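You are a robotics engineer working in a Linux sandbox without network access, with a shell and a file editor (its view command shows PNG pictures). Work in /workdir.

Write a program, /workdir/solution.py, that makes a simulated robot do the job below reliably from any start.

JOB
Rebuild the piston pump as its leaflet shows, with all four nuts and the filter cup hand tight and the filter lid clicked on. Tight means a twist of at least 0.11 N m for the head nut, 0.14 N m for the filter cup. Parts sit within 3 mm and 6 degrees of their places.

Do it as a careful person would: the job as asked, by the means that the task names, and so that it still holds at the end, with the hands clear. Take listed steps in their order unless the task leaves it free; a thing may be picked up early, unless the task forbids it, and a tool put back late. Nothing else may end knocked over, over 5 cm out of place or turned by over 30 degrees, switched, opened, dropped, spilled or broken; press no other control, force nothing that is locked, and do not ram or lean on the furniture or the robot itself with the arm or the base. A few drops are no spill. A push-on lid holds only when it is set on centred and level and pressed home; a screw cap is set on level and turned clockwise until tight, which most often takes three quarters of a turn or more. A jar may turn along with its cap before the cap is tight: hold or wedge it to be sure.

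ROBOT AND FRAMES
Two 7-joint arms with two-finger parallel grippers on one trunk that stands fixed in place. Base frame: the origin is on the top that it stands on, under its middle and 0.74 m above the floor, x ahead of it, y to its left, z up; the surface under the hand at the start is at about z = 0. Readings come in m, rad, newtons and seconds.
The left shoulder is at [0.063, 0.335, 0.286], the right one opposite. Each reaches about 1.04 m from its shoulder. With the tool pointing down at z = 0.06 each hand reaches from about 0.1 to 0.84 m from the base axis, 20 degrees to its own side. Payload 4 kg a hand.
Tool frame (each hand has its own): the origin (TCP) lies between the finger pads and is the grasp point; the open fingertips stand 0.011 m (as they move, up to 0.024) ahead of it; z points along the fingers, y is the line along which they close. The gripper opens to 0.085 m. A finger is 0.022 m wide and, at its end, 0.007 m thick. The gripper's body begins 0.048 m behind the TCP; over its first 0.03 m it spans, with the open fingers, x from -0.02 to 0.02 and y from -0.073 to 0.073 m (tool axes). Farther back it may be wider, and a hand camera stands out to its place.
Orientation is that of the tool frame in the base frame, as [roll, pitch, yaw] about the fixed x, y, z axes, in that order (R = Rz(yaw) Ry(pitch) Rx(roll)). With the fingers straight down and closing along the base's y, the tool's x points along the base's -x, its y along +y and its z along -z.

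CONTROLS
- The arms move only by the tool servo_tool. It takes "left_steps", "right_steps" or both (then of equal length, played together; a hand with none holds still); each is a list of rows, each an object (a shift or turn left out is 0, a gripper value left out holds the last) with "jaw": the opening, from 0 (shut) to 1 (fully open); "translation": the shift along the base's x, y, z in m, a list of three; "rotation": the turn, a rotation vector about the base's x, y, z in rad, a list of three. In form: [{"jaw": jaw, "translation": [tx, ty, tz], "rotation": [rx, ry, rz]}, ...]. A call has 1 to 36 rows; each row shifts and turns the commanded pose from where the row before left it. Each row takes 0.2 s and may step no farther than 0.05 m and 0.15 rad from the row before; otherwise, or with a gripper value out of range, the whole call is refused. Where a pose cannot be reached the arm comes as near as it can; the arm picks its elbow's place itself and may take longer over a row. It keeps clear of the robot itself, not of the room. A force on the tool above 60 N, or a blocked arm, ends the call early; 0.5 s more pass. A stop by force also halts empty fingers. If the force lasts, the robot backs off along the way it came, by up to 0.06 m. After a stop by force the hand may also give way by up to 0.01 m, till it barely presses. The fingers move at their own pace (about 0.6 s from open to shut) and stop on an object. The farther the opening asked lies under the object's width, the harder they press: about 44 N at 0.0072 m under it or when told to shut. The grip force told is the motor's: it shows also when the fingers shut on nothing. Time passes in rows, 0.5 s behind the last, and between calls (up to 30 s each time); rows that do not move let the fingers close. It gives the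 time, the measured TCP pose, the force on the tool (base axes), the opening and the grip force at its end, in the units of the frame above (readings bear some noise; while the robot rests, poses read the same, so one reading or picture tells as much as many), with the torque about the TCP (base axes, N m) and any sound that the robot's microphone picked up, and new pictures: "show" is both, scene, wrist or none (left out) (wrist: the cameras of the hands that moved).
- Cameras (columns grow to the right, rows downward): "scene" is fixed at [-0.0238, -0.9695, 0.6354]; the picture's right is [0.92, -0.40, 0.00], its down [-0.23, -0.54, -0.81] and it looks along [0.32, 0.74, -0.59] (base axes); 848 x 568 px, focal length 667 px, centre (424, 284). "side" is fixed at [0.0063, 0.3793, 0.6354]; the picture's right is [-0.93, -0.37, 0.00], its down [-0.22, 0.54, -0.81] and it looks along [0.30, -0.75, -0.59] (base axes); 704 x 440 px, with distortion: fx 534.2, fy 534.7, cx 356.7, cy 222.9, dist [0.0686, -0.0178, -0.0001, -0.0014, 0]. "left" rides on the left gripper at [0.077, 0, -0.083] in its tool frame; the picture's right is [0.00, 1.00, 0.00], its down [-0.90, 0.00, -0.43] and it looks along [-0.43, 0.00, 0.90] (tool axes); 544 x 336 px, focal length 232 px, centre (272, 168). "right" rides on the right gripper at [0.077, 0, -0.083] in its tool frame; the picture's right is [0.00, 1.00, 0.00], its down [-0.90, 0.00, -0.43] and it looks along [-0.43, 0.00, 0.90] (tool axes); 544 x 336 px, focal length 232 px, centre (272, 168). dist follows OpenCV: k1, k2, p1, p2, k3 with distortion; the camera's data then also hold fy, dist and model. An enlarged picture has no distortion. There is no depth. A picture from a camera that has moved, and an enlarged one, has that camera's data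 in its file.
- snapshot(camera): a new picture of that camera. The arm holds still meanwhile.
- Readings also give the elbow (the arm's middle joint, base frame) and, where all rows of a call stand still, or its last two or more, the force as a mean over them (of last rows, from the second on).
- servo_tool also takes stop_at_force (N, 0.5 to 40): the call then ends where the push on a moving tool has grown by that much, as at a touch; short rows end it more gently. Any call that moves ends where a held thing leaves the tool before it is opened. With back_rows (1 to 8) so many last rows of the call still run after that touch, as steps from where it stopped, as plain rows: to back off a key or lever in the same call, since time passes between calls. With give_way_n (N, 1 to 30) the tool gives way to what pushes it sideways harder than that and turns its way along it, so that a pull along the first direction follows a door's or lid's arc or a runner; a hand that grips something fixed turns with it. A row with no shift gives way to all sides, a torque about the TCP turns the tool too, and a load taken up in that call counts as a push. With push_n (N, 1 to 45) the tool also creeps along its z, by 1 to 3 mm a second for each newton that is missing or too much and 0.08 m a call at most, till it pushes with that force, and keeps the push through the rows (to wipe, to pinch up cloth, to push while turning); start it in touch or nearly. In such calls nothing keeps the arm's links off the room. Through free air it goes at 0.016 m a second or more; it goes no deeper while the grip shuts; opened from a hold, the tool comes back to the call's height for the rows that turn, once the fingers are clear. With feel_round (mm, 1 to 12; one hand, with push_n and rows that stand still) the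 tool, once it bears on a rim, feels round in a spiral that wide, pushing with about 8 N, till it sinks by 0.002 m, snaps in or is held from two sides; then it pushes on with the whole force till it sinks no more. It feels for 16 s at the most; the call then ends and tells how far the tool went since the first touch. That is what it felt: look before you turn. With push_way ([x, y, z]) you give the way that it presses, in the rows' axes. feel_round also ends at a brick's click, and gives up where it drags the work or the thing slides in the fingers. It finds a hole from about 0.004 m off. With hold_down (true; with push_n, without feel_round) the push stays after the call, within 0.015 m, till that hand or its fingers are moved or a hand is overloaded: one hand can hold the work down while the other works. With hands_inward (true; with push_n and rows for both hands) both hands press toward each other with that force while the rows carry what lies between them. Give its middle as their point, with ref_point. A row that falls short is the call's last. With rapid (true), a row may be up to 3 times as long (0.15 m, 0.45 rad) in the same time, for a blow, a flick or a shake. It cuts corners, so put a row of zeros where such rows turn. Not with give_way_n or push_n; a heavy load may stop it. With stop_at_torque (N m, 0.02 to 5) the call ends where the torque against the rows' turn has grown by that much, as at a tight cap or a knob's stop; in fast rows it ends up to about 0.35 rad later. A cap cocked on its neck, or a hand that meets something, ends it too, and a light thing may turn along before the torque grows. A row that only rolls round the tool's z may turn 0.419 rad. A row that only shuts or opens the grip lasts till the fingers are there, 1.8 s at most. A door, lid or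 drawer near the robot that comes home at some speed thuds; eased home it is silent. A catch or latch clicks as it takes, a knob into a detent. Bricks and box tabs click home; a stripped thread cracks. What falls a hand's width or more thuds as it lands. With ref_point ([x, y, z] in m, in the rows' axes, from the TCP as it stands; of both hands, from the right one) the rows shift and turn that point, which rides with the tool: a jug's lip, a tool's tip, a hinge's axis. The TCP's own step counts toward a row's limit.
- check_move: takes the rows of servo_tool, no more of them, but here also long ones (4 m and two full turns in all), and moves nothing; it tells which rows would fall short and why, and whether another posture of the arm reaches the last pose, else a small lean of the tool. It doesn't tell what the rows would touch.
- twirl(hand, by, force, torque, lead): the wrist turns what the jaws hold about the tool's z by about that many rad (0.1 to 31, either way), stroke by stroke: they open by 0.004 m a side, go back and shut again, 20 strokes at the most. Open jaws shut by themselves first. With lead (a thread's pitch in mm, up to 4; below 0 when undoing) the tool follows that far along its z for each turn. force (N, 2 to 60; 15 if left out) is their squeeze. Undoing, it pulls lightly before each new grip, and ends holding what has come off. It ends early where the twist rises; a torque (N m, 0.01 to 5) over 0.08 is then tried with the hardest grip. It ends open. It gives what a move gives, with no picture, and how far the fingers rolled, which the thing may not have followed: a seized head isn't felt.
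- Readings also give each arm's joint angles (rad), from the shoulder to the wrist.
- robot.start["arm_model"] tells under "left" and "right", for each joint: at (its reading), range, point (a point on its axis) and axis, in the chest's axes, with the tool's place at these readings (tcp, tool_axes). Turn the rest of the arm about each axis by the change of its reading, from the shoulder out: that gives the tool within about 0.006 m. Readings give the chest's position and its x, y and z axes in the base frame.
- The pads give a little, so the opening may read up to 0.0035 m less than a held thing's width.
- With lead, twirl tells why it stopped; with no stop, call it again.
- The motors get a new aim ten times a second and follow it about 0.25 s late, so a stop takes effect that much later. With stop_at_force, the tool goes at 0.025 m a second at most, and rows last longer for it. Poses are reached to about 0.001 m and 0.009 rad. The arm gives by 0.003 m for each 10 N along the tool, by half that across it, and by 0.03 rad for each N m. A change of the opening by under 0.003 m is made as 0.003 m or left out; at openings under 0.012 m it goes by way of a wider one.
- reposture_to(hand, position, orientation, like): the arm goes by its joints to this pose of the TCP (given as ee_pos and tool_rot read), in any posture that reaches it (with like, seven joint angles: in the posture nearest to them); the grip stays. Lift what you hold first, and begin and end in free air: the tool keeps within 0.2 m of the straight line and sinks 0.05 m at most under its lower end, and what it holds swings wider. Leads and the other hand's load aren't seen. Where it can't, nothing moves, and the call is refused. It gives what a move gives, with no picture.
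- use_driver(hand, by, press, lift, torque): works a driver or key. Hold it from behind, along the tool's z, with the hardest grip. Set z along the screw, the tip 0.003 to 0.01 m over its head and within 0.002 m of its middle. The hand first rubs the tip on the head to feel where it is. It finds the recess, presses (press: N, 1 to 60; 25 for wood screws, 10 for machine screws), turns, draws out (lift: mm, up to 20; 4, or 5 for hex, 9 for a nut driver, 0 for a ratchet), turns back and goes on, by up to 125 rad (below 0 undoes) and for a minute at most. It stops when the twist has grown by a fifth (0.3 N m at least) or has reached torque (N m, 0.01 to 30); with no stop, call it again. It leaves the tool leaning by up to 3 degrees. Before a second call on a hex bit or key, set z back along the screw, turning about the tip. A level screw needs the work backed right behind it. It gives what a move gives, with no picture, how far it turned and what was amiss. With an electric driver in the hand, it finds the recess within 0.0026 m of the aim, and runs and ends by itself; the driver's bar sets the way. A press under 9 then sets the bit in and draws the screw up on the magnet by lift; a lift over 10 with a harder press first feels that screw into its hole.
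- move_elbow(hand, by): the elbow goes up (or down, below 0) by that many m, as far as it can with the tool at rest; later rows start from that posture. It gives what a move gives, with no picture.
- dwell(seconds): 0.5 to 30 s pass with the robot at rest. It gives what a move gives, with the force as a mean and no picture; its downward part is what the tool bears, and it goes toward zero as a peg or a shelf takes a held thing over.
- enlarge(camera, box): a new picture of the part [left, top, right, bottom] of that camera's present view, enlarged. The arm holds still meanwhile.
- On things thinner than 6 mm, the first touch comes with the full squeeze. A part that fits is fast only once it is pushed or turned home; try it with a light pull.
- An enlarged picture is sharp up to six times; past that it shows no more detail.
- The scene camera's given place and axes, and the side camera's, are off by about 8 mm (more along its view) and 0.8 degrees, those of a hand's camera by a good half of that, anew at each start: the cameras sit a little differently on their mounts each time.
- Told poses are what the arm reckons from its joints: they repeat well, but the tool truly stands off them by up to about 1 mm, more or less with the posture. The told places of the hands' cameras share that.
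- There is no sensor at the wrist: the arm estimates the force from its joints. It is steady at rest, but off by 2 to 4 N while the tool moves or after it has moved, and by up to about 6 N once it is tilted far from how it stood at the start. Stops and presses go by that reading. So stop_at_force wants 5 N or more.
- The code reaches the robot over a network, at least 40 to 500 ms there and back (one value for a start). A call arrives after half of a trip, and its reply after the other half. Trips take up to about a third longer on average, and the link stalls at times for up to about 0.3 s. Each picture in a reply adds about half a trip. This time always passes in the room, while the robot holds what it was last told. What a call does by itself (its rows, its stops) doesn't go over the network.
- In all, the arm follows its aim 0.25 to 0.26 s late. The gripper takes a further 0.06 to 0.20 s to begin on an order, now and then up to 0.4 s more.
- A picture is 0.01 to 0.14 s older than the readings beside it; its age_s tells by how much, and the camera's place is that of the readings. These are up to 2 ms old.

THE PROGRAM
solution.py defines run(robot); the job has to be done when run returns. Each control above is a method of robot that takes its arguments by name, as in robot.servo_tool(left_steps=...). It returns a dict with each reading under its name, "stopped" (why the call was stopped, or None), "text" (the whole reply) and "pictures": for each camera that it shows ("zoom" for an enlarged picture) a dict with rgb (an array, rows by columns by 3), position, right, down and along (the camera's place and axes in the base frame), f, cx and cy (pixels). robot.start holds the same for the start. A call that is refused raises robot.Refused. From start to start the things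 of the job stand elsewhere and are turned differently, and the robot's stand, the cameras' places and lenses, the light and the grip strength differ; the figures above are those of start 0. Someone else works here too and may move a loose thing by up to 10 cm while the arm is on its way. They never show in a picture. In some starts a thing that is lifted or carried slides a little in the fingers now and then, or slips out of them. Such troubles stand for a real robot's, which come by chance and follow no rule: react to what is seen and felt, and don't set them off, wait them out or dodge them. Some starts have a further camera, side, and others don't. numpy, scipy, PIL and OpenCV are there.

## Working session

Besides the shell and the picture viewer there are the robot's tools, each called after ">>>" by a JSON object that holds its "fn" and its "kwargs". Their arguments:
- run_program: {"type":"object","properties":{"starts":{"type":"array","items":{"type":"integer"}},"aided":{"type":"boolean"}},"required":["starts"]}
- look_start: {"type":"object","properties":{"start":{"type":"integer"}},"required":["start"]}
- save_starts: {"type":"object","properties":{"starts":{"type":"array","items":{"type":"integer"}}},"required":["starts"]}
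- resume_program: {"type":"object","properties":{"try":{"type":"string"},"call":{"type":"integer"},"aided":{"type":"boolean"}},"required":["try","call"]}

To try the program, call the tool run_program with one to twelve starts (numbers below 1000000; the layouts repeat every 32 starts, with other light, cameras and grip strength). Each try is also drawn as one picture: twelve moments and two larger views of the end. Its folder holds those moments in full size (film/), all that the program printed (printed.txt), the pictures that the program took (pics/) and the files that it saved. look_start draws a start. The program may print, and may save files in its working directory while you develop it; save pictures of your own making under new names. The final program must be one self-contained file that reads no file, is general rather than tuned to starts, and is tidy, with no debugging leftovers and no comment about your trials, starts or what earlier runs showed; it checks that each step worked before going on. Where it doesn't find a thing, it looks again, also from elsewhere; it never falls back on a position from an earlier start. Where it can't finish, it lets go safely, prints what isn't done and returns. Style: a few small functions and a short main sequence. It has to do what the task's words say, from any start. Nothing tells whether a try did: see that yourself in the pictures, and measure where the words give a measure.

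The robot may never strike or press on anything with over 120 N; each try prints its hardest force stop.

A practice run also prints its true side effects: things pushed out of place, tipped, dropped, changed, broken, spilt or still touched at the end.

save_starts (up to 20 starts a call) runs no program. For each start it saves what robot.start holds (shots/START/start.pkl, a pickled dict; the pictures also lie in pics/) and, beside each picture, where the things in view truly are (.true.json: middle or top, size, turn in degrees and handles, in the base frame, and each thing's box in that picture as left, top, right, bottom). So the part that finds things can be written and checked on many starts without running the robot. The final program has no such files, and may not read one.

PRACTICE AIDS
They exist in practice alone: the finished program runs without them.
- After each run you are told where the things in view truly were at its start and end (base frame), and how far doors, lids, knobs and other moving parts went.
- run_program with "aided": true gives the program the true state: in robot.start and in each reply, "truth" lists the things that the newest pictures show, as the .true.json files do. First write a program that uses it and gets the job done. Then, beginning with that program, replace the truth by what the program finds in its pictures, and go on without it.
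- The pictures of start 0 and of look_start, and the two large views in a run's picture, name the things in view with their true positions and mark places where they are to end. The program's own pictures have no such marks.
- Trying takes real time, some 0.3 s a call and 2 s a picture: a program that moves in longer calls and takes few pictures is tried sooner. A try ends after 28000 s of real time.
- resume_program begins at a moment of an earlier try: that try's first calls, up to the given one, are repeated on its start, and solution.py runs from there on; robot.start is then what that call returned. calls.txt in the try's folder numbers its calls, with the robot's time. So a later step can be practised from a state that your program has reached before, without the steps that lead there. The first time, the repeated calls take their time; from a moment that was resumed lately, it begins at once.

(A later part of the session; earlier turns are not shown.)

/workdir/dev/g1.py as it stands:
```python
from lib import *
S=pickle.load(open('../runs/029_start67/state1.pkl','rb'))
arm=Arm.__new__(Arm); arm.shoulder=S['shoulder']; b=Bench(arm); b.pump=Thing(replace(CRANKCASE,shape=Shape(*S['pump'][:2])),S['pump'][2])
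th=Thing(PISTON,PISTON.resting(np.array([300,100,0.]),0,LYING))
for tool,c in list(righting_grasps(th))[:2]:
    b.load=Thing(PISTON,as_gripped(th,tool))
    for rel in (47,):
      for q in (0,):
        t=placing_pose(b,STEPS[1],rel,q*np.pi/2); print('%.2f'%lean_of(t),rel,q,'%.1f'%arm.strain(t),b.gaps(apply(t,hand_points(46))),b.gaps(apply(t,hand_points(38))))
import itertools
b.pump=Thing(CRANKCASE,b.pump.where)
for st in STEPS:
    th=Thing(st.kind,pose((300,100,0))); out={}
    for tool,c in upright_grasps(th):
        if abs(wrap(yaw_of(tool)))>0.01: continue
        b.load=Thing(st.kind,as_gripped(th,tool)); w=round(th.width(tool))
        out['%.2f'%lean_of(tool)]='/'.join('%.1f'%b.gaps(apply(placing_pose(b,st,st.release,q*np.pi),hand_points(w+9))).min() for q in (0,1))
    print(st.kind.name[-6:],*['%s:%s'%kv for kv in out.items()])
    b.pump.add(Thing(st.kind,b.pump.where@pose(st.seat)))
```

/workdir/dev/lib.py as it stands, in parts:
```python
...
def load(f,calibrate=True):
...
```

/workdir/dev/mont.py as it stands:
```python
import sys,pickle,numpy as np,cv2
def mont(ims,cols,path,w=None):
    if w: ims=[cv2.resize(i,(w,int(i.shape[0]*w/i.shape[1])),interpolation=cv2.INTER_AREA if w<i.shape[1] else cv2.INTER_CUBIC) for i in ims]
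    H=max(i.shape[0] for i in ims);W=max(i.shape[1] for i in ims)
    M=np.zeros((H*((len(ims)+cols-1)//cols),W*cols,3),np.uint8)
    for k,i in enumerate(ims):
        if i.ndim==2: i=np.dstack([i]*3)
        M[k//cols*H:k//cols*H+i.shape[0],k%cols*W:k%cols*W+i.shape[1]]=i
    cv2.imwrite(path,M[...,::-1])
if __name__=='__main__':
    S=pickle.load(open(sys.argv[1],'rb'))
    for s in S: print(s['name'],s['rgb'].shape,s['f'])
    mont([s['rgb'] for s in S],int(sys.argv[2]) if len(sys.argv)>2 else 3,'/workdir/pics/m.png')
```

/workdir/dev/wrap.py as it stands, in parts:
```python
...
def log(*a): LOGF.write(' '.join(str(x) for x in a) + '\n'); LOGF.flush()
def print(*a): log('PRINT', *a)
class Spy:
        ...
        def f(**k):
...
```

```bash
cd /workdir; grep -n -B32 "PRINT" runs/032_start78/log.txt | head -14 | cut -c1-330;  grep -c "out of reach" runs/032*/log.txt; grep -h "out of reach" runs/032*/log.txt | sed -E 's/F \[.*\|q//' | cut -c1-260 | awk 'NR%4==0' | head -20; sed -i 's/029_start67/025_start67/; s#\.\./runs#/workdir/runs#' dev/g1.py; python dev/g1.py
```

```text
106- fit 12 seen_on_pump [280.38 -54.09  49.7 ] yaw 90.1 tilt [0. 0.] score 0.92 
107-STEP 1 piston call 106 real 239
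108-  #107 check right hand would fall short: row 2, 3, 4, 5, 6, 7, 8, 9, 10, 11, 12, 13, 14, 15, 16, 17, 18 (row 2: joint 1 at its end (1 is at the shoulder); short by 0.023 m and 0.035 rad; another posture of the arm reaches the last pose)
109-  #108 check right hand would fall short: row 2, 3, 4, 5, 6, 7, 8, 9, 10, 11, 12, 13, 14, 15, 16, 17, 18 (row 2: joint 1 at its end (1 is at the shoulder); short by 0.02 m and 0.035 rad; another posture of the arm reaches the last pose)
110-  #109 check right hand would fall short: row 2, 3, 4, 5, 6, 7, 8, 9, 10, 11, 12, 13, 14, 15, 16, 17, 18 (row 2: joint 1 at its end (1 is at the shoulder); short by 0.025 m and 0.052 rad; another posture of the arm reaches the last pose)
111-  #110 check right hand would fall short: row 2, 3, 4, 5, 6, 7, 8, 9, 10, 11, 12, 13, 14, 15, 16, 17, 18 (row 2: joint 1 at its end (1 is at the shoulder); short by 0.018 m and 0.035 rad; another posture of the arm reaches the last pose)
112-  #111 check right hand would fall short: row 2, 3, 4, 5, 6, 7, 8, 9, 10, 11, 12, 13, 14, 15, 16, 17, 18 (row 2: joint 1 at its end (1 is at the shoulder); short by 0.027 m and 0.052 rad; another posture of the arm reaches the last pose)
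113-  #112 check right hand would fall short: row 2, 3, 4, 5, 6, 7, 8, 9, 10, 11, 12, 13, 14, 15, 16, 17, 18 (row 2: joint 1 at its end (1 is at the shoulder); short by 0.028 m and 0.07 rad; another posture of the arm reaches the last pose)
114-  #113 check right hand would fall short: row 2, 3, 4, 5, 6, 7, 8, 9, 10, 11, 12, 13, 14, 15, 16, 17, 18 (row 2: joint 1 at its end (1 is at the shoulder); short by 0.016 m and 0.052 rad; another posture of the arm reaches the last pose)
115-  #114 check right hand would fall short: row 2, 3, 4, 5, 6, 7, 8, 9, 10, 11, 12, 13, 14, 15, 16, 18 (row 2: joint 1 at its end (1 is at the shoulder); short by 0.032 m and 0.07 rad; another posture of the arm reaches the last pose)
116-  #115 check right hand would fall short: row 2, 3, 4, 5, 6, 7, 8, 9, 10, 11, 12, 13, 14, 15, 16, 17, 18 (row 2: joint 1 at its end (1 is at the shoulder); short by 0.014 m and 0.052 rad; another posture of the arm reaches the last pose)
117-  #116 check right hand would fall short: row 2, 3, 4, 5, 6, 7, 8, 9, 10, 11, 12, 13, 15, 17 (row 2: joint 1 at its end (1 is at the shoulder); short by 0.034 m and 0.087 rad; another posture of the arm reaches the last pose)
118-  #117 check right hand would fall short: row 2, 3, 4, 5, 6, 7, 8, 9, 11, 13, 16, 17, 18, 19 (row 2: joint 1 at its end (1 is at the shoulder); short by 0.033 m and 0.087 rad; another posture of the arm reaches the last pose)
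119-  #118 check right hand would fall short: row 2, 3, 4, 5, 6, 7, 8, 9, 11, 15, 17, 18, 19, 20 (row 2: joint 1 at its end (1 is at the shoulder); short by 0.031 m and 0.087 rad; another posture of the arm reaches the last pose)
runs/032_start106/log.txt:0
runs/032_start73/log.txt:0
runs/032_start78/log.txt:2
runs/032_start84/log.txt:0
runs/032_start85/log.txt:1
runs/032_start90/log.txt:0
runs/032_start91/log.txt:0
runs/032_start92/log.txt:0
runs/032_start96/log.txt:1
runs/032_start97/log.txt:0
runs/032_start98/log.txt:0
runs/032_start99/log.txt:8
  #262 568.8 servo 4  [176.5 -70.5 390. ]  [ 0.72  0.41 -0.62  1.32  0.07  2.05 -0.3 ] el 0.6732 | right hand out of reach, approached as far as the arm can: row 4 (row 4: joint 6 at its end (1 is at the shoulder); short by 0.01 m and 0.0 rad)
  #209 317.7 servo 10  [169.9 297.7 118.1]  [ 1.11  1.06 -0.78  0.95  0.68  1.34 -1.1 ] el 0.4939 | right hand out of reach, approached as far as the arm can: row 1 (row 1: the arm would meet the robot's body; short by 0.042 m and 0.052 rad)
  #348 649.0 servo 21  [167.7 309.2 107.1]  [ 1.04  1.28 -1.32  0.89  1.19  1.56 -2.85] el 0.4121 | right hand out of reach, approached as far as the arm can: row 1 (row 1: the arm would meet the other arm; short by 0.037 m and 0.0 rad)
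-0.47 47 0 14.6 [103.72   6.9   44.95] [102.8    3.04  44.03]
-0.57 47 0 18.9 [103.66   4.47  44.9 ] [102.79   3.04  44.03]
linder 0.00:7.9/7.9 0.12:4.6/4.6 -0.12:4.6/4.6 0.22:2.4/2.4 -0.22:2.4/2.4 0.30:1.2/1.2 -0.30:1.2/1.2 0.38:1.1/1.1 -0.38:1.1/1.1 0.46:3.0/3.0 0.54:5.8/5.8 0.62:8.4/8.4 0.70:10.5/10.5
piston 0.00:4.2/4.2 0.12:3.7/3.7 -0.12:3.7/3.7 0.22:3.8/3.8 -0.22:3.8/3.8 0.30:4.1/4.1 -0.30:4.1/4.1 0.38:4.0/4.0 -0.38:4.0/4.0 0.46:3.8/3.8 0.54:3.9/3.9 0.62:3.0/3.0 0.70:1.8/1.8
 plate 0.00:4.2/4.2 0.12:4.2/4.2 -0.12:4.2/4.2 0.22:4.2/4.3 -0.22:4.2/4.2 0.30:4.2/4.2 -0.30:4.2/4.2 0.38:4.2/4.2 -0.38:4.2/4.3 0.46:3.1/3.1 0.54:4.2/4.2 0.62:4.2/4.3 0.70:4.2/4.2
 valve 0.00:2.3/2.3 0.12:1.9/1.9 -0.12:1.9/1.9 0.22:1.9/0.5 -0.22:0.5/1.9 0.30:2.3/-0.6 -0.30:-0.6/2.3 0.38:2.2/-0.2 -0.38:-0.2/2.2 0.46:2.2/0.4 0.54:2.2/1.0 0.62:2.1/1.8 0.70:2.1/0.4
 valve 0.00:2.3/2.3 0.12:1.9/1.9 -0.12:1.9/1.9 0.22:0.5/1.9 -0.22:1.9/0.5 0.30:-0.6/2.3 -0.30:2.3/-0.6 0.38:-0.2/2.2 -0.38:2.2/-0.2 0.46:0.4/2.2 0.54:1.0/2.2 0.62:1.8/2.1 0.70:0.4/2.1
r head 0.00:6.1/6.1 0.12:5.8/5.8 -0.12:5.8/5.8 0.22:6.0/6.0 -0.22:6.0/6.0 0.30:6.4/6.4 -0.30:6.4/6.4 0.38:6.4/6.4 -0.38:6.4/6.4 0.46:6.4/6.4 0.54:6.4/6.4 0.62:6.4/6.4 0.70:6.4/6.4
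ad nut 0.00:8.0/8.0 0.12:8.0/8.0 -0.12:8.0/8.0 0.22:8.0/8.0 -0.22:8.0/8.0 0.30:7.9/8.0 -0.30:8.0/7.9 0.38:8.0/8.0 -0.38:8.0/8.0 0.46:8.0/8.0 0.54:8.0/8.0 0.62:8.0/8.0 0.70:8.0/8.0
ad nut 0.00:8.0/8.0 0.12:8.0/8.0 -0.12:8.0/8.0 0.22:8.0/8.0 -0.22:8.0/8.0 0.30:8.0/7.9 -0.30:7.9/8.0 0.38:8.0/8.0 -0.38:8.0/8.0 0.46:8.0/8.0 0.54:8.0/8.0 0.62:8.0/8.0 0.70:8.0/8.0
ad nut 0.00:5.3/5.3 0.12:5.3/5.3 -0.12:5.3/5.3 0.22:5.3/5.3 -0.22:5.3/5.3 0.30:5.3/5.3 -0.30:5.3/5.3 0.38:5.3/5.3 -0.38:5.3/5.3 0.46:5.5/5.5 0.54:5.5/5.5 0.62:5.4/5.4 0.70:5.3/5.3
ad nut 0.00:5.3/5.3 0.12:5.3/5.3 -0.12:5.3/5.3 0.22:5.3/5.3 -0.22:5.3/5.3 0.30:5.3/5.3 -0.30:5.3/5.3 0.38:5.3/5.3 -0.38:5.3/5.3 0.46:5.5/5.5 0.54:5.5/5.5 0.62:5.4/5.4 0.70:5.3/5.3
er cup 0.00:15.0/15.0 0.12:13.4/13.4 -0.12:13.4/13.4 0.22:13.2/13.2 -0.22:13.2/13.2 0.30:14.7/14.7 -0.30:14.7/14.7 0.38:15.9/15.9 -0.38:15.9/15.9 0.46:16.4/16.4 0.54:16.9/16.9 0.62:16.3/16.3 0.70:15.7/15.7
filter 0.00:1.9/1.9 0.12:1.6/1.6 -0.12:1.6/1.6 0.22:1.8/1.8 -0.22:1.8/1.8 0.30:2.3/2.3 -0.30:2.3/2.3 0.38:2.4/2.4 -0.38:2.4/2.4 0.46:2.4/2.4 0.54:2.5/2.5 0.62:2.6/2.6 0.70:2.6/2.6
er lid 0.00:7.9/7.9 0.12:7.7/7.7 -0.12:7.7/7.7 0.22:7.9/7.9 -0.22:7.9/7.9 0.30:7.7/7.7 -0.30:7.7/7.7 0.38:7.8/7.8 -0.38:7.8/7.8 0.46:7.8/7.8 0.54:7.8/7.8 0.62:7.8/7.8 0.70:7.8/7.8
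```

```bash
cd /workdir; sed -n 1,107p runs/032_start78/log.txt | grep "#" | sed -E 's/F \[.*\|q//; s/servo//' | cut -c1-200 | tail -62; python -c "
import pickle,numpy as np
d=pickle.load(open('shots/0/start.pkl','rb')); print(d['arm_model']['right']['range'])"
```

```text
  #30 49.5  15  [285.2 -54.5 249.6]  [ 3.06 -0.33  1.97  1.88  0.33  1.15 -2.33] el 0.6861 |
  #32 check right hand would fall short: row 2, 3, 4, 5, 6, 7, 8, 9, 10, 11, 12 (row 2: joint 1 at its end (1 is at the shoulder); short by 0.009 m and 0.052 rad; another posture of the arm reaches th
  #33 check right hand would fall short: row 2, 3, 4, 5, 6, 7, 8, 9, 10, 11, 12, 13 (row 2: joint 1 at its end (1 is at the shoulder); short by 0.006 m and 0.035 rad; another posture of the arm reache
  #34 check right hand would fall short: row 2, 3, 4, 5, 6, 7, 8, 9, 10, 11, 12, 13 (row 2: joint 1 at its end (1 is at the shoulder); short by 0.006 m and 0.035 rad; another posture of the arm reache
  #35 check right hand would fall short: row 2, 3, 4, 5, 6, 7, 8, 9, 10, 11, 12, 13, 14 (row 2: joint 1 at its end (1 is at the shoulder); short by 0.004 m and 0.017 rad; another posture of the arm re
  #36 check right hand would fall short: row 3, 4, 5, 6, 7, 8, 9, 10, 11, 12, 13, 14 (row 3: joint 1 at its end (1 is at the shoulder); short by 0.019 m and 0.105 rad; another posture of the arm reach
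  #37 check right hand would fall short: row 3, 4, 5, 6, 7, 8, 9, 10, 11, 12, 13, 14, 15, 16, 17, 18 (row 3: joint 1 at its end (1 is at the shoulder); short by 0.007 m and 0.14 rad; another posture o
  #38 check right hand would fall short: row 2, 3, 4, 5, 6, 7, 8, 9, 10, 11, 12, 13, 14 (row 2: joint 1 at its end (1 is at the shoulder); short by 0.004 m and 0.017 rad; another posture of the arm re
  #39 check right hand would fall short: row 4, 5, 6, 7, 8, 9, 10, 11, 12, 13, 14, 15, 16, 17, 18, 19 (row 4: joint 1 at its end (1 is at the shoulder); short by 0.015 m and 0.262 rad; another posture
  #40 check right hand would fall short: row 2, 3, 4, 5, 6, 7, 8, 9, 10, 11, 12, 13, 14 (row 2: joint 1 at its end (1 is at the shoulder); short by 0.003 m and 0.017 rad; another posture of the arm re
  #41 check right hand would fall short: row 3, 4, 5, 6, 7, 8, 9, 10, 11, 12, 13, 14, 15 (row 3: joint 1 at its end (1 is at the shoulder); short by 0.022 m and 0.122 rad; another posture of the arm r
  #42 check right hand would fall short: row 4, 5, 6, 7, 8, 9, 10, 11, 12, 13, 14, 15, 16, 17, 18 (row 4: joint 1 at its end (1 is at the shoulder); short by 0.013 m and 0.209 rad; another posture of 
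  #43 check right hand would fall short: row 4, 5, 6, 7, 8, 9, 10, 11, 12, 13, 14, 15, 16, 17, 18, 19 (row 4: joint 1 at its end (1 is at the shoulder); short by 0.016 m and 0.262 rad; another posture
  #44 check right hand would fall short: row 3, 4, 5, 6, 7, 8, 9, 10, 11, 12, 13, 14, 15, 16, 17, 18, 19 (row 3: joint 1 at its end (1 is at the shoulder); short by 0.008 m and 0.105 rad; another post
  #45 check right hand would fall short: row 3, 4, 5, 6, 7, 8, 9, 10, 11, 12, 13, 14, 15, 16, 17, 18, 19 (row 3: joint 1 at its end (1 is at the shoulder); short by 0.013 m and 0.175 rad; another post
  #46 check right hand would fall short: row 3, 4, 5, 6, 7, 8, 9, 10, 11, 12, 13, 14, 15, 16, 17, 18, 19, 20 (row 3: joint 1 at its end (1 is at the shoulder); short by 0.003 m and 0.052 rad; another 
  #47 check right hand would fall short: row 3, 4, 5, 6, 7, 8, 9, 10, 11, 12, 13, 14, 15, 16, 17, 18, 19, 20 (row 3: joint 1 at its end (1 is at the shoulder); short by 0.005 m and 0.07 rad; another p
  #48 check right hand would fall short: row 16, 17, 18, 19, 20, 21, 23 (row 16: joint 1 at its end (1 is at the shoulder); short by 0.015 m and 0.122 rad; another posture of the arm reaches the last 
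  #49 check right hand would fall short: row 12, 14, 15, 16, 17, 18, 19, 21, 22, 24 (row 12: joint 1 at its end (1 is at the shoulder); short by 0.007 m and 0.07 rad; another posture of the arm reache
  #50 check right hand would fall short: row 20, 22, 24 (row 20: joint 1 at its end (1 is at the shoulder); short by 0.01 m and 0.052 rad; another posture of the arm reaches the last pose)
  #51 check right hand would fall short: row 10, 11, 12, 14, 15, 16, 17, 18, 19, 20, 21, 22, 23, 25 (row 10: joint 1 at its end (1 is at the shoulder); short by 0.011 m and 0.122 rad; another posture 
  #53 93.2  28  [146.3  24.7 162.9]  [ 2.95 -1.12  1.44  2.45  1.38  0.62 -0.29] el 0.474 |
  #54 96.7  2 {'stop_at_force': 14} [146.   25.6 101.8]  [ 3.03 -1.25  1.64  2.5   1.74  0.62 -0.49] el 0.4261 |
  #56 check right hand would fall short: row 2, 3, 4, 5, 6, 7, 8, 9, 10, 11, 12, 13, 14, 15, 16, 17 (row 2: joint 1 at its end (1 is at the shoulder); short by 0.015 m and 0.087 rad; another posture o
  #57 check right hand would fall short: row 2, 3, 4, 5, 6, 7, 8, 9, 10, 11, 12, 13, 14, 15, 16 (row 2: joint 1 at its end (1 is at the shoulder); short by 0.019 m and 0.105 rad; another posture of th
  #58 check right hand would fall short: row 2, 3, 4, 5, 6, 7, 8, 9, 10, 11, 12, 13, 14, 15, 16, 17, 18 (row 2: joint 1 at its end (1 is at the shoulder); short by 0.008 m and 0.035 rad; another postu
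  #59 check right hand would fall short: row 1, 2, 3, 4, 5, 6, 7, 8, 9, 10, 11, 12, 13, 14, 15 (row 1: joint 1 at its end (1 is at the shoulder); short by 0.006 m and 0.035 rad; another posture of the
  #60 check right hand would fall short: row 3, 4, 5, 6, 7, 8, 9, 10, 11, 12, 13, 14, 15, 16, 17, 18 (row 3: joint 1 at its end (1 is at the shoulder); short by 0.012 m and 0.07 rad; another posture o
  #61 check right hand would fall short: row 2, 3, 4, 5, 6, 7, 8, 9, 10, 11, 12, 13, 14, 15 (row 2: joint 1 at its end (1 is at the shoulder); short by 0.007 m and 0.052 rad; another posture of the ar
  #62 check right hand would fall short: row 1, 2, 3, 4, 5, 6, 7, 8, 9, 10, 11, 12, 13, 14, 15 (row 1: joint 1 at its end (1 is at the shoulder); short by 0.007 m and 0.035 rad; another posture of the
  #63 check right hand would fall short: row 3, 4, 5, 6, 7, 8, 9, 10, 11, 12, 13, 14, 15, 16, 17, 18, 19 (row 3: joint 1 at its end (1 is at the shoulder); short by 0.009 m and 0.052 rad; another post
  #64 check right hand would fall short: row 2, 3, 4, 5, 6, 7, 8, 9, 10, 11, 12, 13, 14 (row 2: joint 1 at its end (1 is at the shoulder); short by 0.009 m and 0.087 rad; another posture of the arm re
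  #65 check right hand would fall short: row 3, 4, 5, 6, 7, 8, 9, 10, 11, 12, 13, 14, 15, 16, 17, 18, 19 (row 3: joint 1 at its end (1 is at the shoulder); short by 0.008 m and 0.035 rad; another post
  #66 check right hand would fall short: row 2, 3, 4, 5, 6, 7, 8, 9, 10, 11, 12, 13, 14, 15, 16 (row 2: joint 1 at its end (1 is at the shoulder); short by 0.01 m and 0.087 rad; another posture of the
  #67 check right hand would fall short: row 2, 3, 4, 5, 6, 7, 8, 9, 10, 11, 12, 13, 14 (row 2: joint 1 at its end (1 is at the shoulder); short by 0.008 m and 0.087 rad; another posture of the arm re
  #68 check right hand would fall short: row 2, 3, 4, 5, 6, 7, 8, 9, 10, 11, 12, 13 (row 2: joint 1 at its end (1 is at the shoulder); short by 0.008 m and 0.105 rad; another posture of the arm reache
  #69 check right hand would fall short: row 2, 3, 4, 5, 6, 7, 8, 9, 10, 11, 12, 13 (row 2: joint 1 at its end (1 is at the shoulder); short by 0.007 m and 0.07 rad; another posture of the arm reaches
  #70 check right hand would fall short: row 2, 3, 4, 5, 6, 7, 8, 9, 10, 11, 12 (row 2: joint 1 at its end (1 is at the shoulder); short by 0.01 m and 0.105 rad; another posture of the arm reaches the
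  #71 check right hand would fall short: row 2, 3, 4, 5, 6, 7, 8, 9, 10, 11, 12 (row 2: joint 1 at its end (1 is at the shoulder); short by 0.008 m and 0.07 rad; another posture of the arm reaches the
  #72 check right hand would fall short: row 1, 2, 3, 4 (row 1: joint 1, 4 at its end (1 is at the shoulder); short by 0.003 m and 0.0 rad; another posture of the arm reaches the last pose)
  #73 check right hand would fall short: row 1, 2, 3, 4, 5 (row 1: joint 1 at its end (1 is at the shoulder); short by 0.005 m and 0.017 rad; another posture of the arm reaches the last pose)
  #74 check right hand would fall short: row 2, 3 (row 2: joint 1, 4 at its end (1 is at the shoulder); short by 0.02 m and 0.017 rad; another posture of the arm reaches the last pose)
  #75 check right hand would fall short: row 1, 2, 3, 4, 5, 6 (row 1: joint 1 at its end (1 is at the shoulder); short by 0.004 m and 0.017 rad; another posture of the arm reaches the last pose)
  #77 105.5  2  [146.8  24.6  66. ]  [ 3.05 -1.37  1.72  2.52  1.93  0.68 -0.55] el 0.376 |
  #78 107.5  6 {'stop_at_force': 8} [147.1  25.   41.6]  [ 3.06 -1.47  1.76  2.52  2.02  0.75 -0.55] el 0.334 |
  #79 109.2  2  [147.1  25.   41.8]  [ 3.06 -1.47  1.76  2.52  2.02  0.75 -0.55] el 0.334 |
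  #80 110.6  3  [147.4  24.4  80.9]  [ 3.04 -1.34  1.67  2.51  1.84  0.69 -0.52] el 0.388 |
  #82 114.7  12  [334.5 -53.  204.5]  [ 3.06 -1.4   1.36  1.42  0.71  1.87  1.57] el 0.3621 |
  #83 116.1  1 {'stop_at_force': 14} [333.9 -53.6 190.8]  [ 3.06 -1.41  1.39  1.43  0.72  1.85  1.59] el 0.3609 |
  #86 118.4  2  [283.6 -54.7 191.5]  [ 3.03 -1.35  1.44  1.6   0.65  1.7   1.52] el 0.3841 |
  #87 119.7  1 {'stop_at_force': 10} [284.4 -54.6 180.1]  [ 3.03 -1.37  1.45  1.61  0.67  1.69  1.53] el 0.3759 |
  #89 121.2  1  [284.1 -54.5 179.6]  [ 3.03 -1.37  1.45  1.61  0.67  1.69  1.53] el 0.3759 |
  #91 124.4  9 {'stop_at_force': 7} [283.8 -54.2 171.3]  [ 3.03 -1.39  1.46  1.62  0.68  1.68  1.54] el 0.3691 |
  #92 126.3  16 {'stop_at_force': 12} [283.9 -54.4 160.3]  [ 3.03 -1.4   1.47  1.63  0.7   1.67  1.54] el 0.3631 | stopped in row 5 (right hand): the force on the tool changed by as much as was asked;
  #94 127.8  1  [283.9 -54.6 165. ]  [ 3.03 -1.4   1.46  1.63  0.69  1.67  1.54] el 0.3658 |
  #96 130.9  9 {'stop_at_force': 7} [283.7 -54.6 160.9]  [ 3.03 -1.4   1.47  1.63  0.69  1.67  1.54] el 0.363 | stopped in row 8 (right hand): the force on the tool changed by as much as was asked; th
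  #98 132.4  1  [283.9 -54.4 165. ]  [ 3.03 -1.4   1.46  1.63  0.69  1.67  1.54] el 0.366 |
  #100 135.6  9 {'stop_at_force': 7} [283.8 -54.4 156.7]  [ 3.03 -1.41  1.47  1.63  0.7   1.66  1.54] el 0.3601 |
  #101 139.1  13 {'stop_at_force': 12} [283.7 -54.5  95.3]  [ 3.02 -1.5   1.54  1.67  0.81  1.6   1.57] el 0.32 |
  #102 140.8  7 {'stop_at_force': 7} [283.9 -54.9  94.5]  [ 3.02 -1.51  1.55  1.67  0.81  1.6   1.57] el 0.32 | stopped in row 5 (right hand): the force on the tool changed by as much as was asked; th
  #104 142.8  2  [283.9 -54.9  94.6]  [ 3.02 -1.51  1.55  1.67  0.81  1.6   1.57] el 0.32 |
  #105 144.6  4  [283.6 -55.3 209.2]  [ 3.03 -1.33  1.41  1.59  0.62  1.72  1.52] el 0.394 |
[[-3.05433, 3.05433], [-2.19911, 2.19911], [-3.05433, 3.05433], [0.03491, 2.53073], [-3.05433, 3.05433], [-2.04204, 2.04204], [-3.05433, 3.05433]]
```

```bash
cd /workdir; sed -n 1,24p runs/032_start78/log.txt | grep "#" | sed -E 's/F \[.*\|q//; s/servo//' | cut -c1-160; for s in 99 73; do grep "#" runs/032_start$s/log.txt | head -18| sed -E 's/F \[.*\|q//; s/servo//' | cut -c1-120 | awk 'NR%3==1'; done; for s in 78 91 85 90 92 84 73 106 96 97 98 99; do grep -m1 "#2 " runs/032_start$s/log.txt | sed -E 's/F \[.*\|q//; s/servo//' | cut -c1-120; done
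```

```text
  #1 4.7  0  [ 406.2 -434.6  278.9]  [ 0.77  0.42  1.49  1.8  -0.43  1.32 -2.31] el 0.668 |
  #2 6.1  3  [ 405.5 -435.6  400.6]  [ 0.83  0.33  1.58  1.47 -0.33  1.67 -2.42] el 0.6821 |
  #3 7.4  2  [ 405.4 -435.5  400.1]  [ 0.82  0.33  1.57  1.47 -0.34  1.67 -2.42] el 0.681 |
  #4 10.8  12  [  66.  -619.3  400.4]  [ 0.29 -0.57  1.06  1.64  0.5   1.77 -0.74] el 0.6442 |
  #6 13.8  5  [ 246.4 -566.   399.6]  [ 0.84 -0.44  1.17  1.62  0.41  1.69 -0.55] el 0.669 |
  #8 16.1  5  [ 413.7 -639.5  400.4]  [ 1.36 -0.46  1.57  1.48  0.6   1.37 -0.49] el 0.6661 |
  #10 18.8  6  [ 511.9 -421.6  400.2]  [ 1.86 -0.44  1.55  1.5   0.59  1.37 -0.48] el 0.6691 |
  #12 21.7  4  [ 351.3 -403.6  399.4]  [ 1.45 -0.4   1.19  1.62  0.37  1.67 -0.51] el 0.675 |
  #14 24.0  5  [ 336.5 -213.5  399.7]  [ 1.9  -0.25  1.2   1.62  0.24  1.61 -0.3 ] el 0.695 |
  #16 26.1  4  [ 498.8 -179.7  400.1]  [ 2.39 -0.3   1.75  1.51  0.39  1.27 -0.3 ] el 0.69 |
  #18 28.8  7  [397.5  18.2 400.1]  [ 2.69 -0.25  1.63  1.63  0.4   1.04 -0.33] el 0.6951 |
  #20 31.2  7  [306.4  84.5 399.9]  [ 3.07 -0.4   1.59  1.53  0.56  1.24 -0.45] el 0.6759 | right hand out of reach, approached as far as the arm can: row 4 (ro
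  #22 33.5  5  [209.5 -69.5 400.3]  [ 2.68 -0.36  1.17  1.63  0.34  1.64 -0.45] el 0.6819 |
  #24 35.8  5  [ 19.1 -63.1 400. ]  [ 2.61 -0.17  0.73  1.67  0.11  1.6  -0.15] el 0.7011 |
  #26 40.4  13  [286.3 -54.6 250.3]  [ 2.96 -0.6   1.58  1.88  0.62  1.31  1.32] el 0.637 |
  #28 45.1  17  [285.1 -53.8 189.3]  [ 3.06 -0.59  1.79  2.    0.66  1.1  -0.69] el 0.6379 |
  #30 49.5  15  [285.2 -54.5 249.6]  [ 3.06 -0.33  1.97  1.88  0.33  1.15 -2.33] el 0.6861 |
  #1 5.8  0  [ 427.6 -627.7  315.1]  [-0.45  0.4   0.36  1.34 -0.14  1.42 -2.33] el 0.672 |
  #4 10.7  12  [  65.6 -619.4  399.6]  [-1.01 -0.09  0.5   1.63  0.04  1.58 -0.04] el 0.7049 |
  #10 16.5  6  [ 512.6 -421.1  401.2]  [-0.28  0.14 -0.1   1.46  0.02  1.25 -0.01] el 0.7032 |
  #16 21.4  4  [ 498.3 -180.4  399.7]  [-0.05  0.14 -0.45  1.47  0.09  1.22 -0.07] el 0.7029 |
  #22 27.6  6  [209.7 -70.3 399.8]  [ 0.33 -0.03 -0.68  1.58 -0.02  1.58  0.05] el 0.706 |
  #28 37.4  17  [276.3 -52.4 189.4]  [ 0.58  0.28 -0.41  1.97  0.14  0.92 -0.16] el 0.6899 |
  #1 5.6  0  [ 433.8 -603.3  295.9]  [-0.41  0.39  0.33  1.43 -0.13  1.35 -2.4 ] el 0.6748 |
  #4 11.0  12  [  65.1 -619.5  400. ]  [-1.04 -0.08  0.47  1.63  0.04  1.58 -0.04] el 0.7051 |
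  #10 17.9  6  [ 511.9 -422.8  400.1]  [-0.38  0.14 -0.21  1.46  0.04  1.24 -0.03] el 0.703 |
  #16 24.0  4  [ 498.  -179.3  399.7]  [-0.12  0.15 -0.53  1.47  0.1   1.21 -0.09] el 0.702 |
  #22 30.6  6  [208.2 -69.7 400.1]  [ 0.22 -0.02 -0.79  1.58 -0.03  1.58  0.05] el 0.7059 |
  #28 41.0  17  [ 329.9 -149.7  190. ]  [ 0.32  0.21 -0.32  2.05  0.09  0.89 -0.09] el 0.6971 |
  #2 6.1  3  [ 405.5 -435.6  400.6]  [ 0.83  0.33  1.58  1.47 -0.33  1.67 -2.42] el 0.6821 |
  #2 6.4  2  [ 394.1 -374.1  400.6]  [ 1.91 -0.63  1.2   1.53  0.6   1.81  2.52] el 0.63 |
  #2 5.3  1  [ 392.3 -441.   399.7]  [ 0.87  0.32  1.64  1.5  -0.32  1.66 -2.4 ] el 0.6841 |
  #2 6.8  3  [ 206.7 -781.4  400. ]  [-0.99  0.41  0.46  1.08 -0.18  1.7  -1.74] el 0.6709 |
  #2 6.6  2  [  61.8 -675.9  400.4]  [-1.45  0.07  0.13  1.49 -0.01  1.58 -1.56] el 0.706 |
  #2 6.1  1  [  61.8 -676.2  400.2]  [-1.47  0.07  0.11  1.49 -0.01  1.58 -1.56] el 0.705 |
  #2 6.8  3  [ 433.8 -603.4  400.2]  [-0.42  0.37  0.35  1.12 -0.13  1.67 -2.4 ] el 0.6778 |
  #2 6.5  3  [ 464.4 -610.1  400.5]  [-0.35  0.46  0.48  1.   -0.21  1.73 -2.38] el 0.6619 |
  #2 6.0  2  [ 417.  -548.7  400.1]  [-0.17  0.26  0.55  1.28 -0.13  1.63 -2.45] el 0.6909 |
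  #2 6.6  4  [ 492.6 -544.6  400.9]  [-0.1   0.45  0.67  1.04 -0.28  1.73 -2.47] el 0.6631 |
  #2 6.5  2  [ 438.2 -569.7  399.5]  [-0.23  0.34  0.53  1.18 -0.17  1.66 -2.43] el 0.682 |
  #2 6.7  2  [ 428.  -627.   400.7]  [-0.46  0.39  0.38  1.08 -0.14  1.69 -2.34] el 0.6729 |
```

```bash
cd /workdir; cat dev/shapefit.py | head -60; python - <<'EOF'
import cv2,glob,re,numpy as np
# piston pictures: call numbers
ims=[]
for s in (92,73,98,99):
    L=open(f'runs/032_start{s}/log.txt').read().split('\n')
    n=0;k=None
    i=[i for i,l in enumerate(L) if l.startswith('STEP 1 ')][0]
    c=int(L[i].split()[4]); 
    fs=sorted(glob.glob(f'runs/032_start{s}/pics/*_zoom.png'))
    print(s,c,[f[-12:-9] for f in fs][14:26])
EOF
head -50 runs/032_start98/calls.txt | tail -22 | cut -c1-100
```

```text
import pickle,sys
sys.path.insert(0,'dev')
from mont import mont
exec(open('src/a_geom.py').read()+open('src/c_fit.py').read())
np.set_printoptions(suppress=True,precision=2,linewidth=200)
ST=[(a*30,b*19) for a in (1,-1) for b in (1,-1)]
def holes(z,d=7): return [(disc(d,*s,16),z,1) for s in ST]
DEF={
'pump crankcase':(dict(L=132,W=108,c=8,h=12,l=96,w=76,cc=11,H=50,hole=30,top=132.5,sd=6,tip=4.2),lambda L,W,c,h,l,w,cc,H,hole,top,sd,tip:Shape([(slab(L,W,c),0,h),(slab(l,w,cc),h,H)]+[(disc(sd,*s,16),H,top) for s in ST]+[(disc(tip,*s,16),top,134) for s in ST],[(disc(hole),H,1)])),
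'finned cylinder':(dict(H=44,bore=38.6,d=7,sx=30,sy=19),lambda H,bore,d,sx,sy:Shape([(slab(78,56,4),0,H)],[(disc(bore),H,1)]+[(disc(d,a*sx,b*sy,16),H,1) for a in (1,-1) for b in (1,-1)])),
'piston':(dict(D=38,z0=40,z1=65,top=36,rod=9),lambda D,z0,z1,top,rod:Shape([(disc(D),z0,z1),(disc(top),z1,66),(disc(rod),10,z0)])),
'valve plate':(dict(H=8,px=11.3,pd=16,dd=7.5,dz=4.5),lambda H,px,pd,dd,dz:Shape([(slab(78,56,4),0,H)],holes(H)+[(disc(pd,a*px),H,1) for a in (1,-1)])),
'disc valve':(dict(D=15,z0=0.8,z1=13.6,top=13,z2=14.6,b=6,H=16.5),lambda D,z0,z1,top,z2,b,H:Shape([(disc(D),z0,z1),(disc(top),z1,z2),(disc(b,sides=12),z2,H)])),
'cylinder head':(dict(H=18,L=36,fw=2.2,f1=17.5,f2=24.5,fh=22,bd=20,bh=26,sd=12,sh=34,td=10,th=35),lambda H,L,fw,f1,f2,fh,bd,bh,sd,sh,td,th:Shape([(slab(78,56,4),0,H),(disc(bd),H,bh),(disc(sd),bh,sh),(disc(td),sh,th)]+[(slab(L,fw,y=y),H,fh) for y in (f1,f2,-f1,-f2)],holes(H))),
'pleated filter':(dict(D=42,d=41,t=1.5,hole=23,H=26),lambda D,d,t,hole,H:Shape([(disc(D),0,t),(disc(d),t,H-t),(disc(D),H-t,H)],[(disc(hole),H,1)])),
'head nut':(dict(D=15,t=1.5,A=15,H=16,hole=6.3),lambda D,t,A,H,hole:Shape([(disc(D),0,t),(disc(A,sides=6),t,H)],[(disc(hole,sides=16),H,1)])),
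'filter cup':(dict(D=50,H=30,d=44),lambda D,H,d:Shape([(disc(D),0,H)],[(disc(d),H,1)])),
'filter lid':(dict(D=57,h=13,d=22,H=18),lambda D,h,d,H:Shape([(disc(D),0,h),(disc(d),H-0.2,H)])),
}
def overlay(v,shape,where):
    im=v.rgb.astype(np.uint8).copy()
    for p in v.edges(shape,where)[1]: cv2.circle(im,tuple((p*16).round().astype(int).tolist()),14,(0,255,0),-1,cv2.LINE_AA,4)
    return im
def calibrate(views,shape,where,mount,fixz=True):
    for reach in (12,8,6,4,3,2,2,2):
        R=[];B=[]
        for v in views:
            v.camera=v.told@mount
            p,s,sh,a=edge_equations(v,shape,where,reach)
            lp,ls=apply(inv(v.camera),p),s@v.camera[:3,:3]
            R.append(np.c_[np.c_[s,np.cross(p-where[:3,3],s)/100]*FLAT,-ls,-np.cross(lp,ls)/100]);B.append(sh)
        R=np.vstack(R);B=np.concatenate(B);st=np.linalg.solve(R.T@R+0.5*np.eye(12),R.T@B)
        where=moved(where,st[:3],st[3:6]/100);mount=mount@pose(st[6:9],st[9:]/100)
    for v in views: v.camera=v.told@mount
    return where,mount
def shapefit(views,name,where,par,fixed=(),n=10):
    fn=DEF[name][1]; keys=[k for k in par if k not in fixed]; par=dict(par); off=np.zeros((len(views),3))
    for reach in (8,6,5,4,3,3,2,2,2,2)[-n:]:
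        sh0=fn(**par); D=[(fn(**{**par,k:par[k]+1e-4}).edges[:,:3]-sh0.edges[:,:3])/1e-4 for k in keys]
        R=[];B=[]
        for i,v in enumerate(views):
            w=moved(where,off[i]); p,s,sh,a=edge_equations(v,sh0,w,reach)
            lp=apply(inv(w),p); idx=[np.abs(sh0.edges[:,:3]-q).sum(1).argmin() for q in lp]
            E=np.zeros((len(p),3*len(views)));E[:,3*i:3*i+3]=s
            R.append(np.c_[np.c_[s,np.cross(p-where[:3,3],s)/30]*LEVEL,E,np.array([((d[idx]@w[:3,:3].T)*s).sum(1) for d in D]).T]);B.append(sh)
        R=np.vstack(R);B=np.concatenate(B);lam=np.r_[[0.5]*6,[3.0]*off.size,[1.0]*len(keys)]
        g=R.T@B; g[6:6+off.size]-=3.0*off.ravel()
        st=np.linalg.solve(R.T@R+np.diag(lam),g)
        where=moved(where,st[:3],st[3:6]/30);off+=st[6:6+off.size].reshape(-1,3)
        for k,d in zip(keys,st[6+off.size:]): par[k]+=d
    return where,par,off
if __name__=='__main__':
    S=pickle.load(open('runs/009_start15/shots.pkl','rb'));T=pickle.load(open('runs/009_start15/truth.pkl','rb'))
    mount=pose((1.454,-0.112,2.836),np.array([1.575,6.707,-2.879])*1e-3)
    V=[View(s,mount) for s in S if s['name']=='pump crankcase']
    par,fn=DEF['pump crankcase']; where=pose((330,-105,0),(0,0,-np.pi/2))
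    for it in range(2):
        where,mount=calibrate(V,fn(**par),where,mount)
        w2,par,off=shapefit(V,'pump crankcase',where,par,('L',))
        print(where[:3,3],w2[:3,3],np.degrees(bearing(where[:,0])),mount[:3,3],turn_between(np.eye(4),mount)*1e3,{k:round(float(v),2) for k,v in par.items()})
92 55 ['044', '054', '055', '059', '064', '067', '072', '081', '085', '086', '094', '103']
73 61 ['044', '053', '054', '058', '060', '062', '064', '071', '074', '079', '088', '089']
98 61 ['043', '052', '053', '056', '059', '061', '063', '070', '073', '078', '087', '088']
99 61 ['044', '053', '054', '057', '060', '062', '064', '071', '074', '079', '088', '089']
29 36.7 s enlarge
30 40.3 s servo_tool
31 40.3 s enlarge
32 69.5 s check_move
33 71.8 s servo_tool
34 75.5 s servo_tool
35 75.6 s enlarge
36 75.9 s check_move
37 76.8 s servo_tool
38 78.6 s servo_tool
39 80.0 s servo_tool
40 81.1 s servo_tool
41 81.2 s check_move
42 83.2 s servo_tool
43 83.2 s enlarge
44 83.4 s enlarge
45 84.5 s servo_tool
46 85.5 s servo_tool
47 85.6 s enlarge
48 86.4 s servo_tool
49 86.5 s enlarge
50 87.4 s servo_tool
```

```bash
cd /workdir; python - <<'EOF'
import cv2,glob,numpy as np
ims=[cv2.imread(f) for f in ('runs/032_start92/pics/081_zoom.png','runs/032_start92/pics/085_zoom.png','runs/032_start73/pics/074_zoom.png','runs/032_start98/pics/073_zoom.png')]
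print([i.shape for i in ims])
ims=[cv2.resize(i[:,122:422],None,fx=1.4*1,fy=1.4*1,interpolation=cv2.INTER_CUBIC) for i in ims]
cv2.imwrite('/tmp/m.jpg',np.hstack(ims),[1,95])
EOF
```

```text
[(336, 544, 3), (336, 544, 3), (336, 544, 3), (336, 544, 3)]
```

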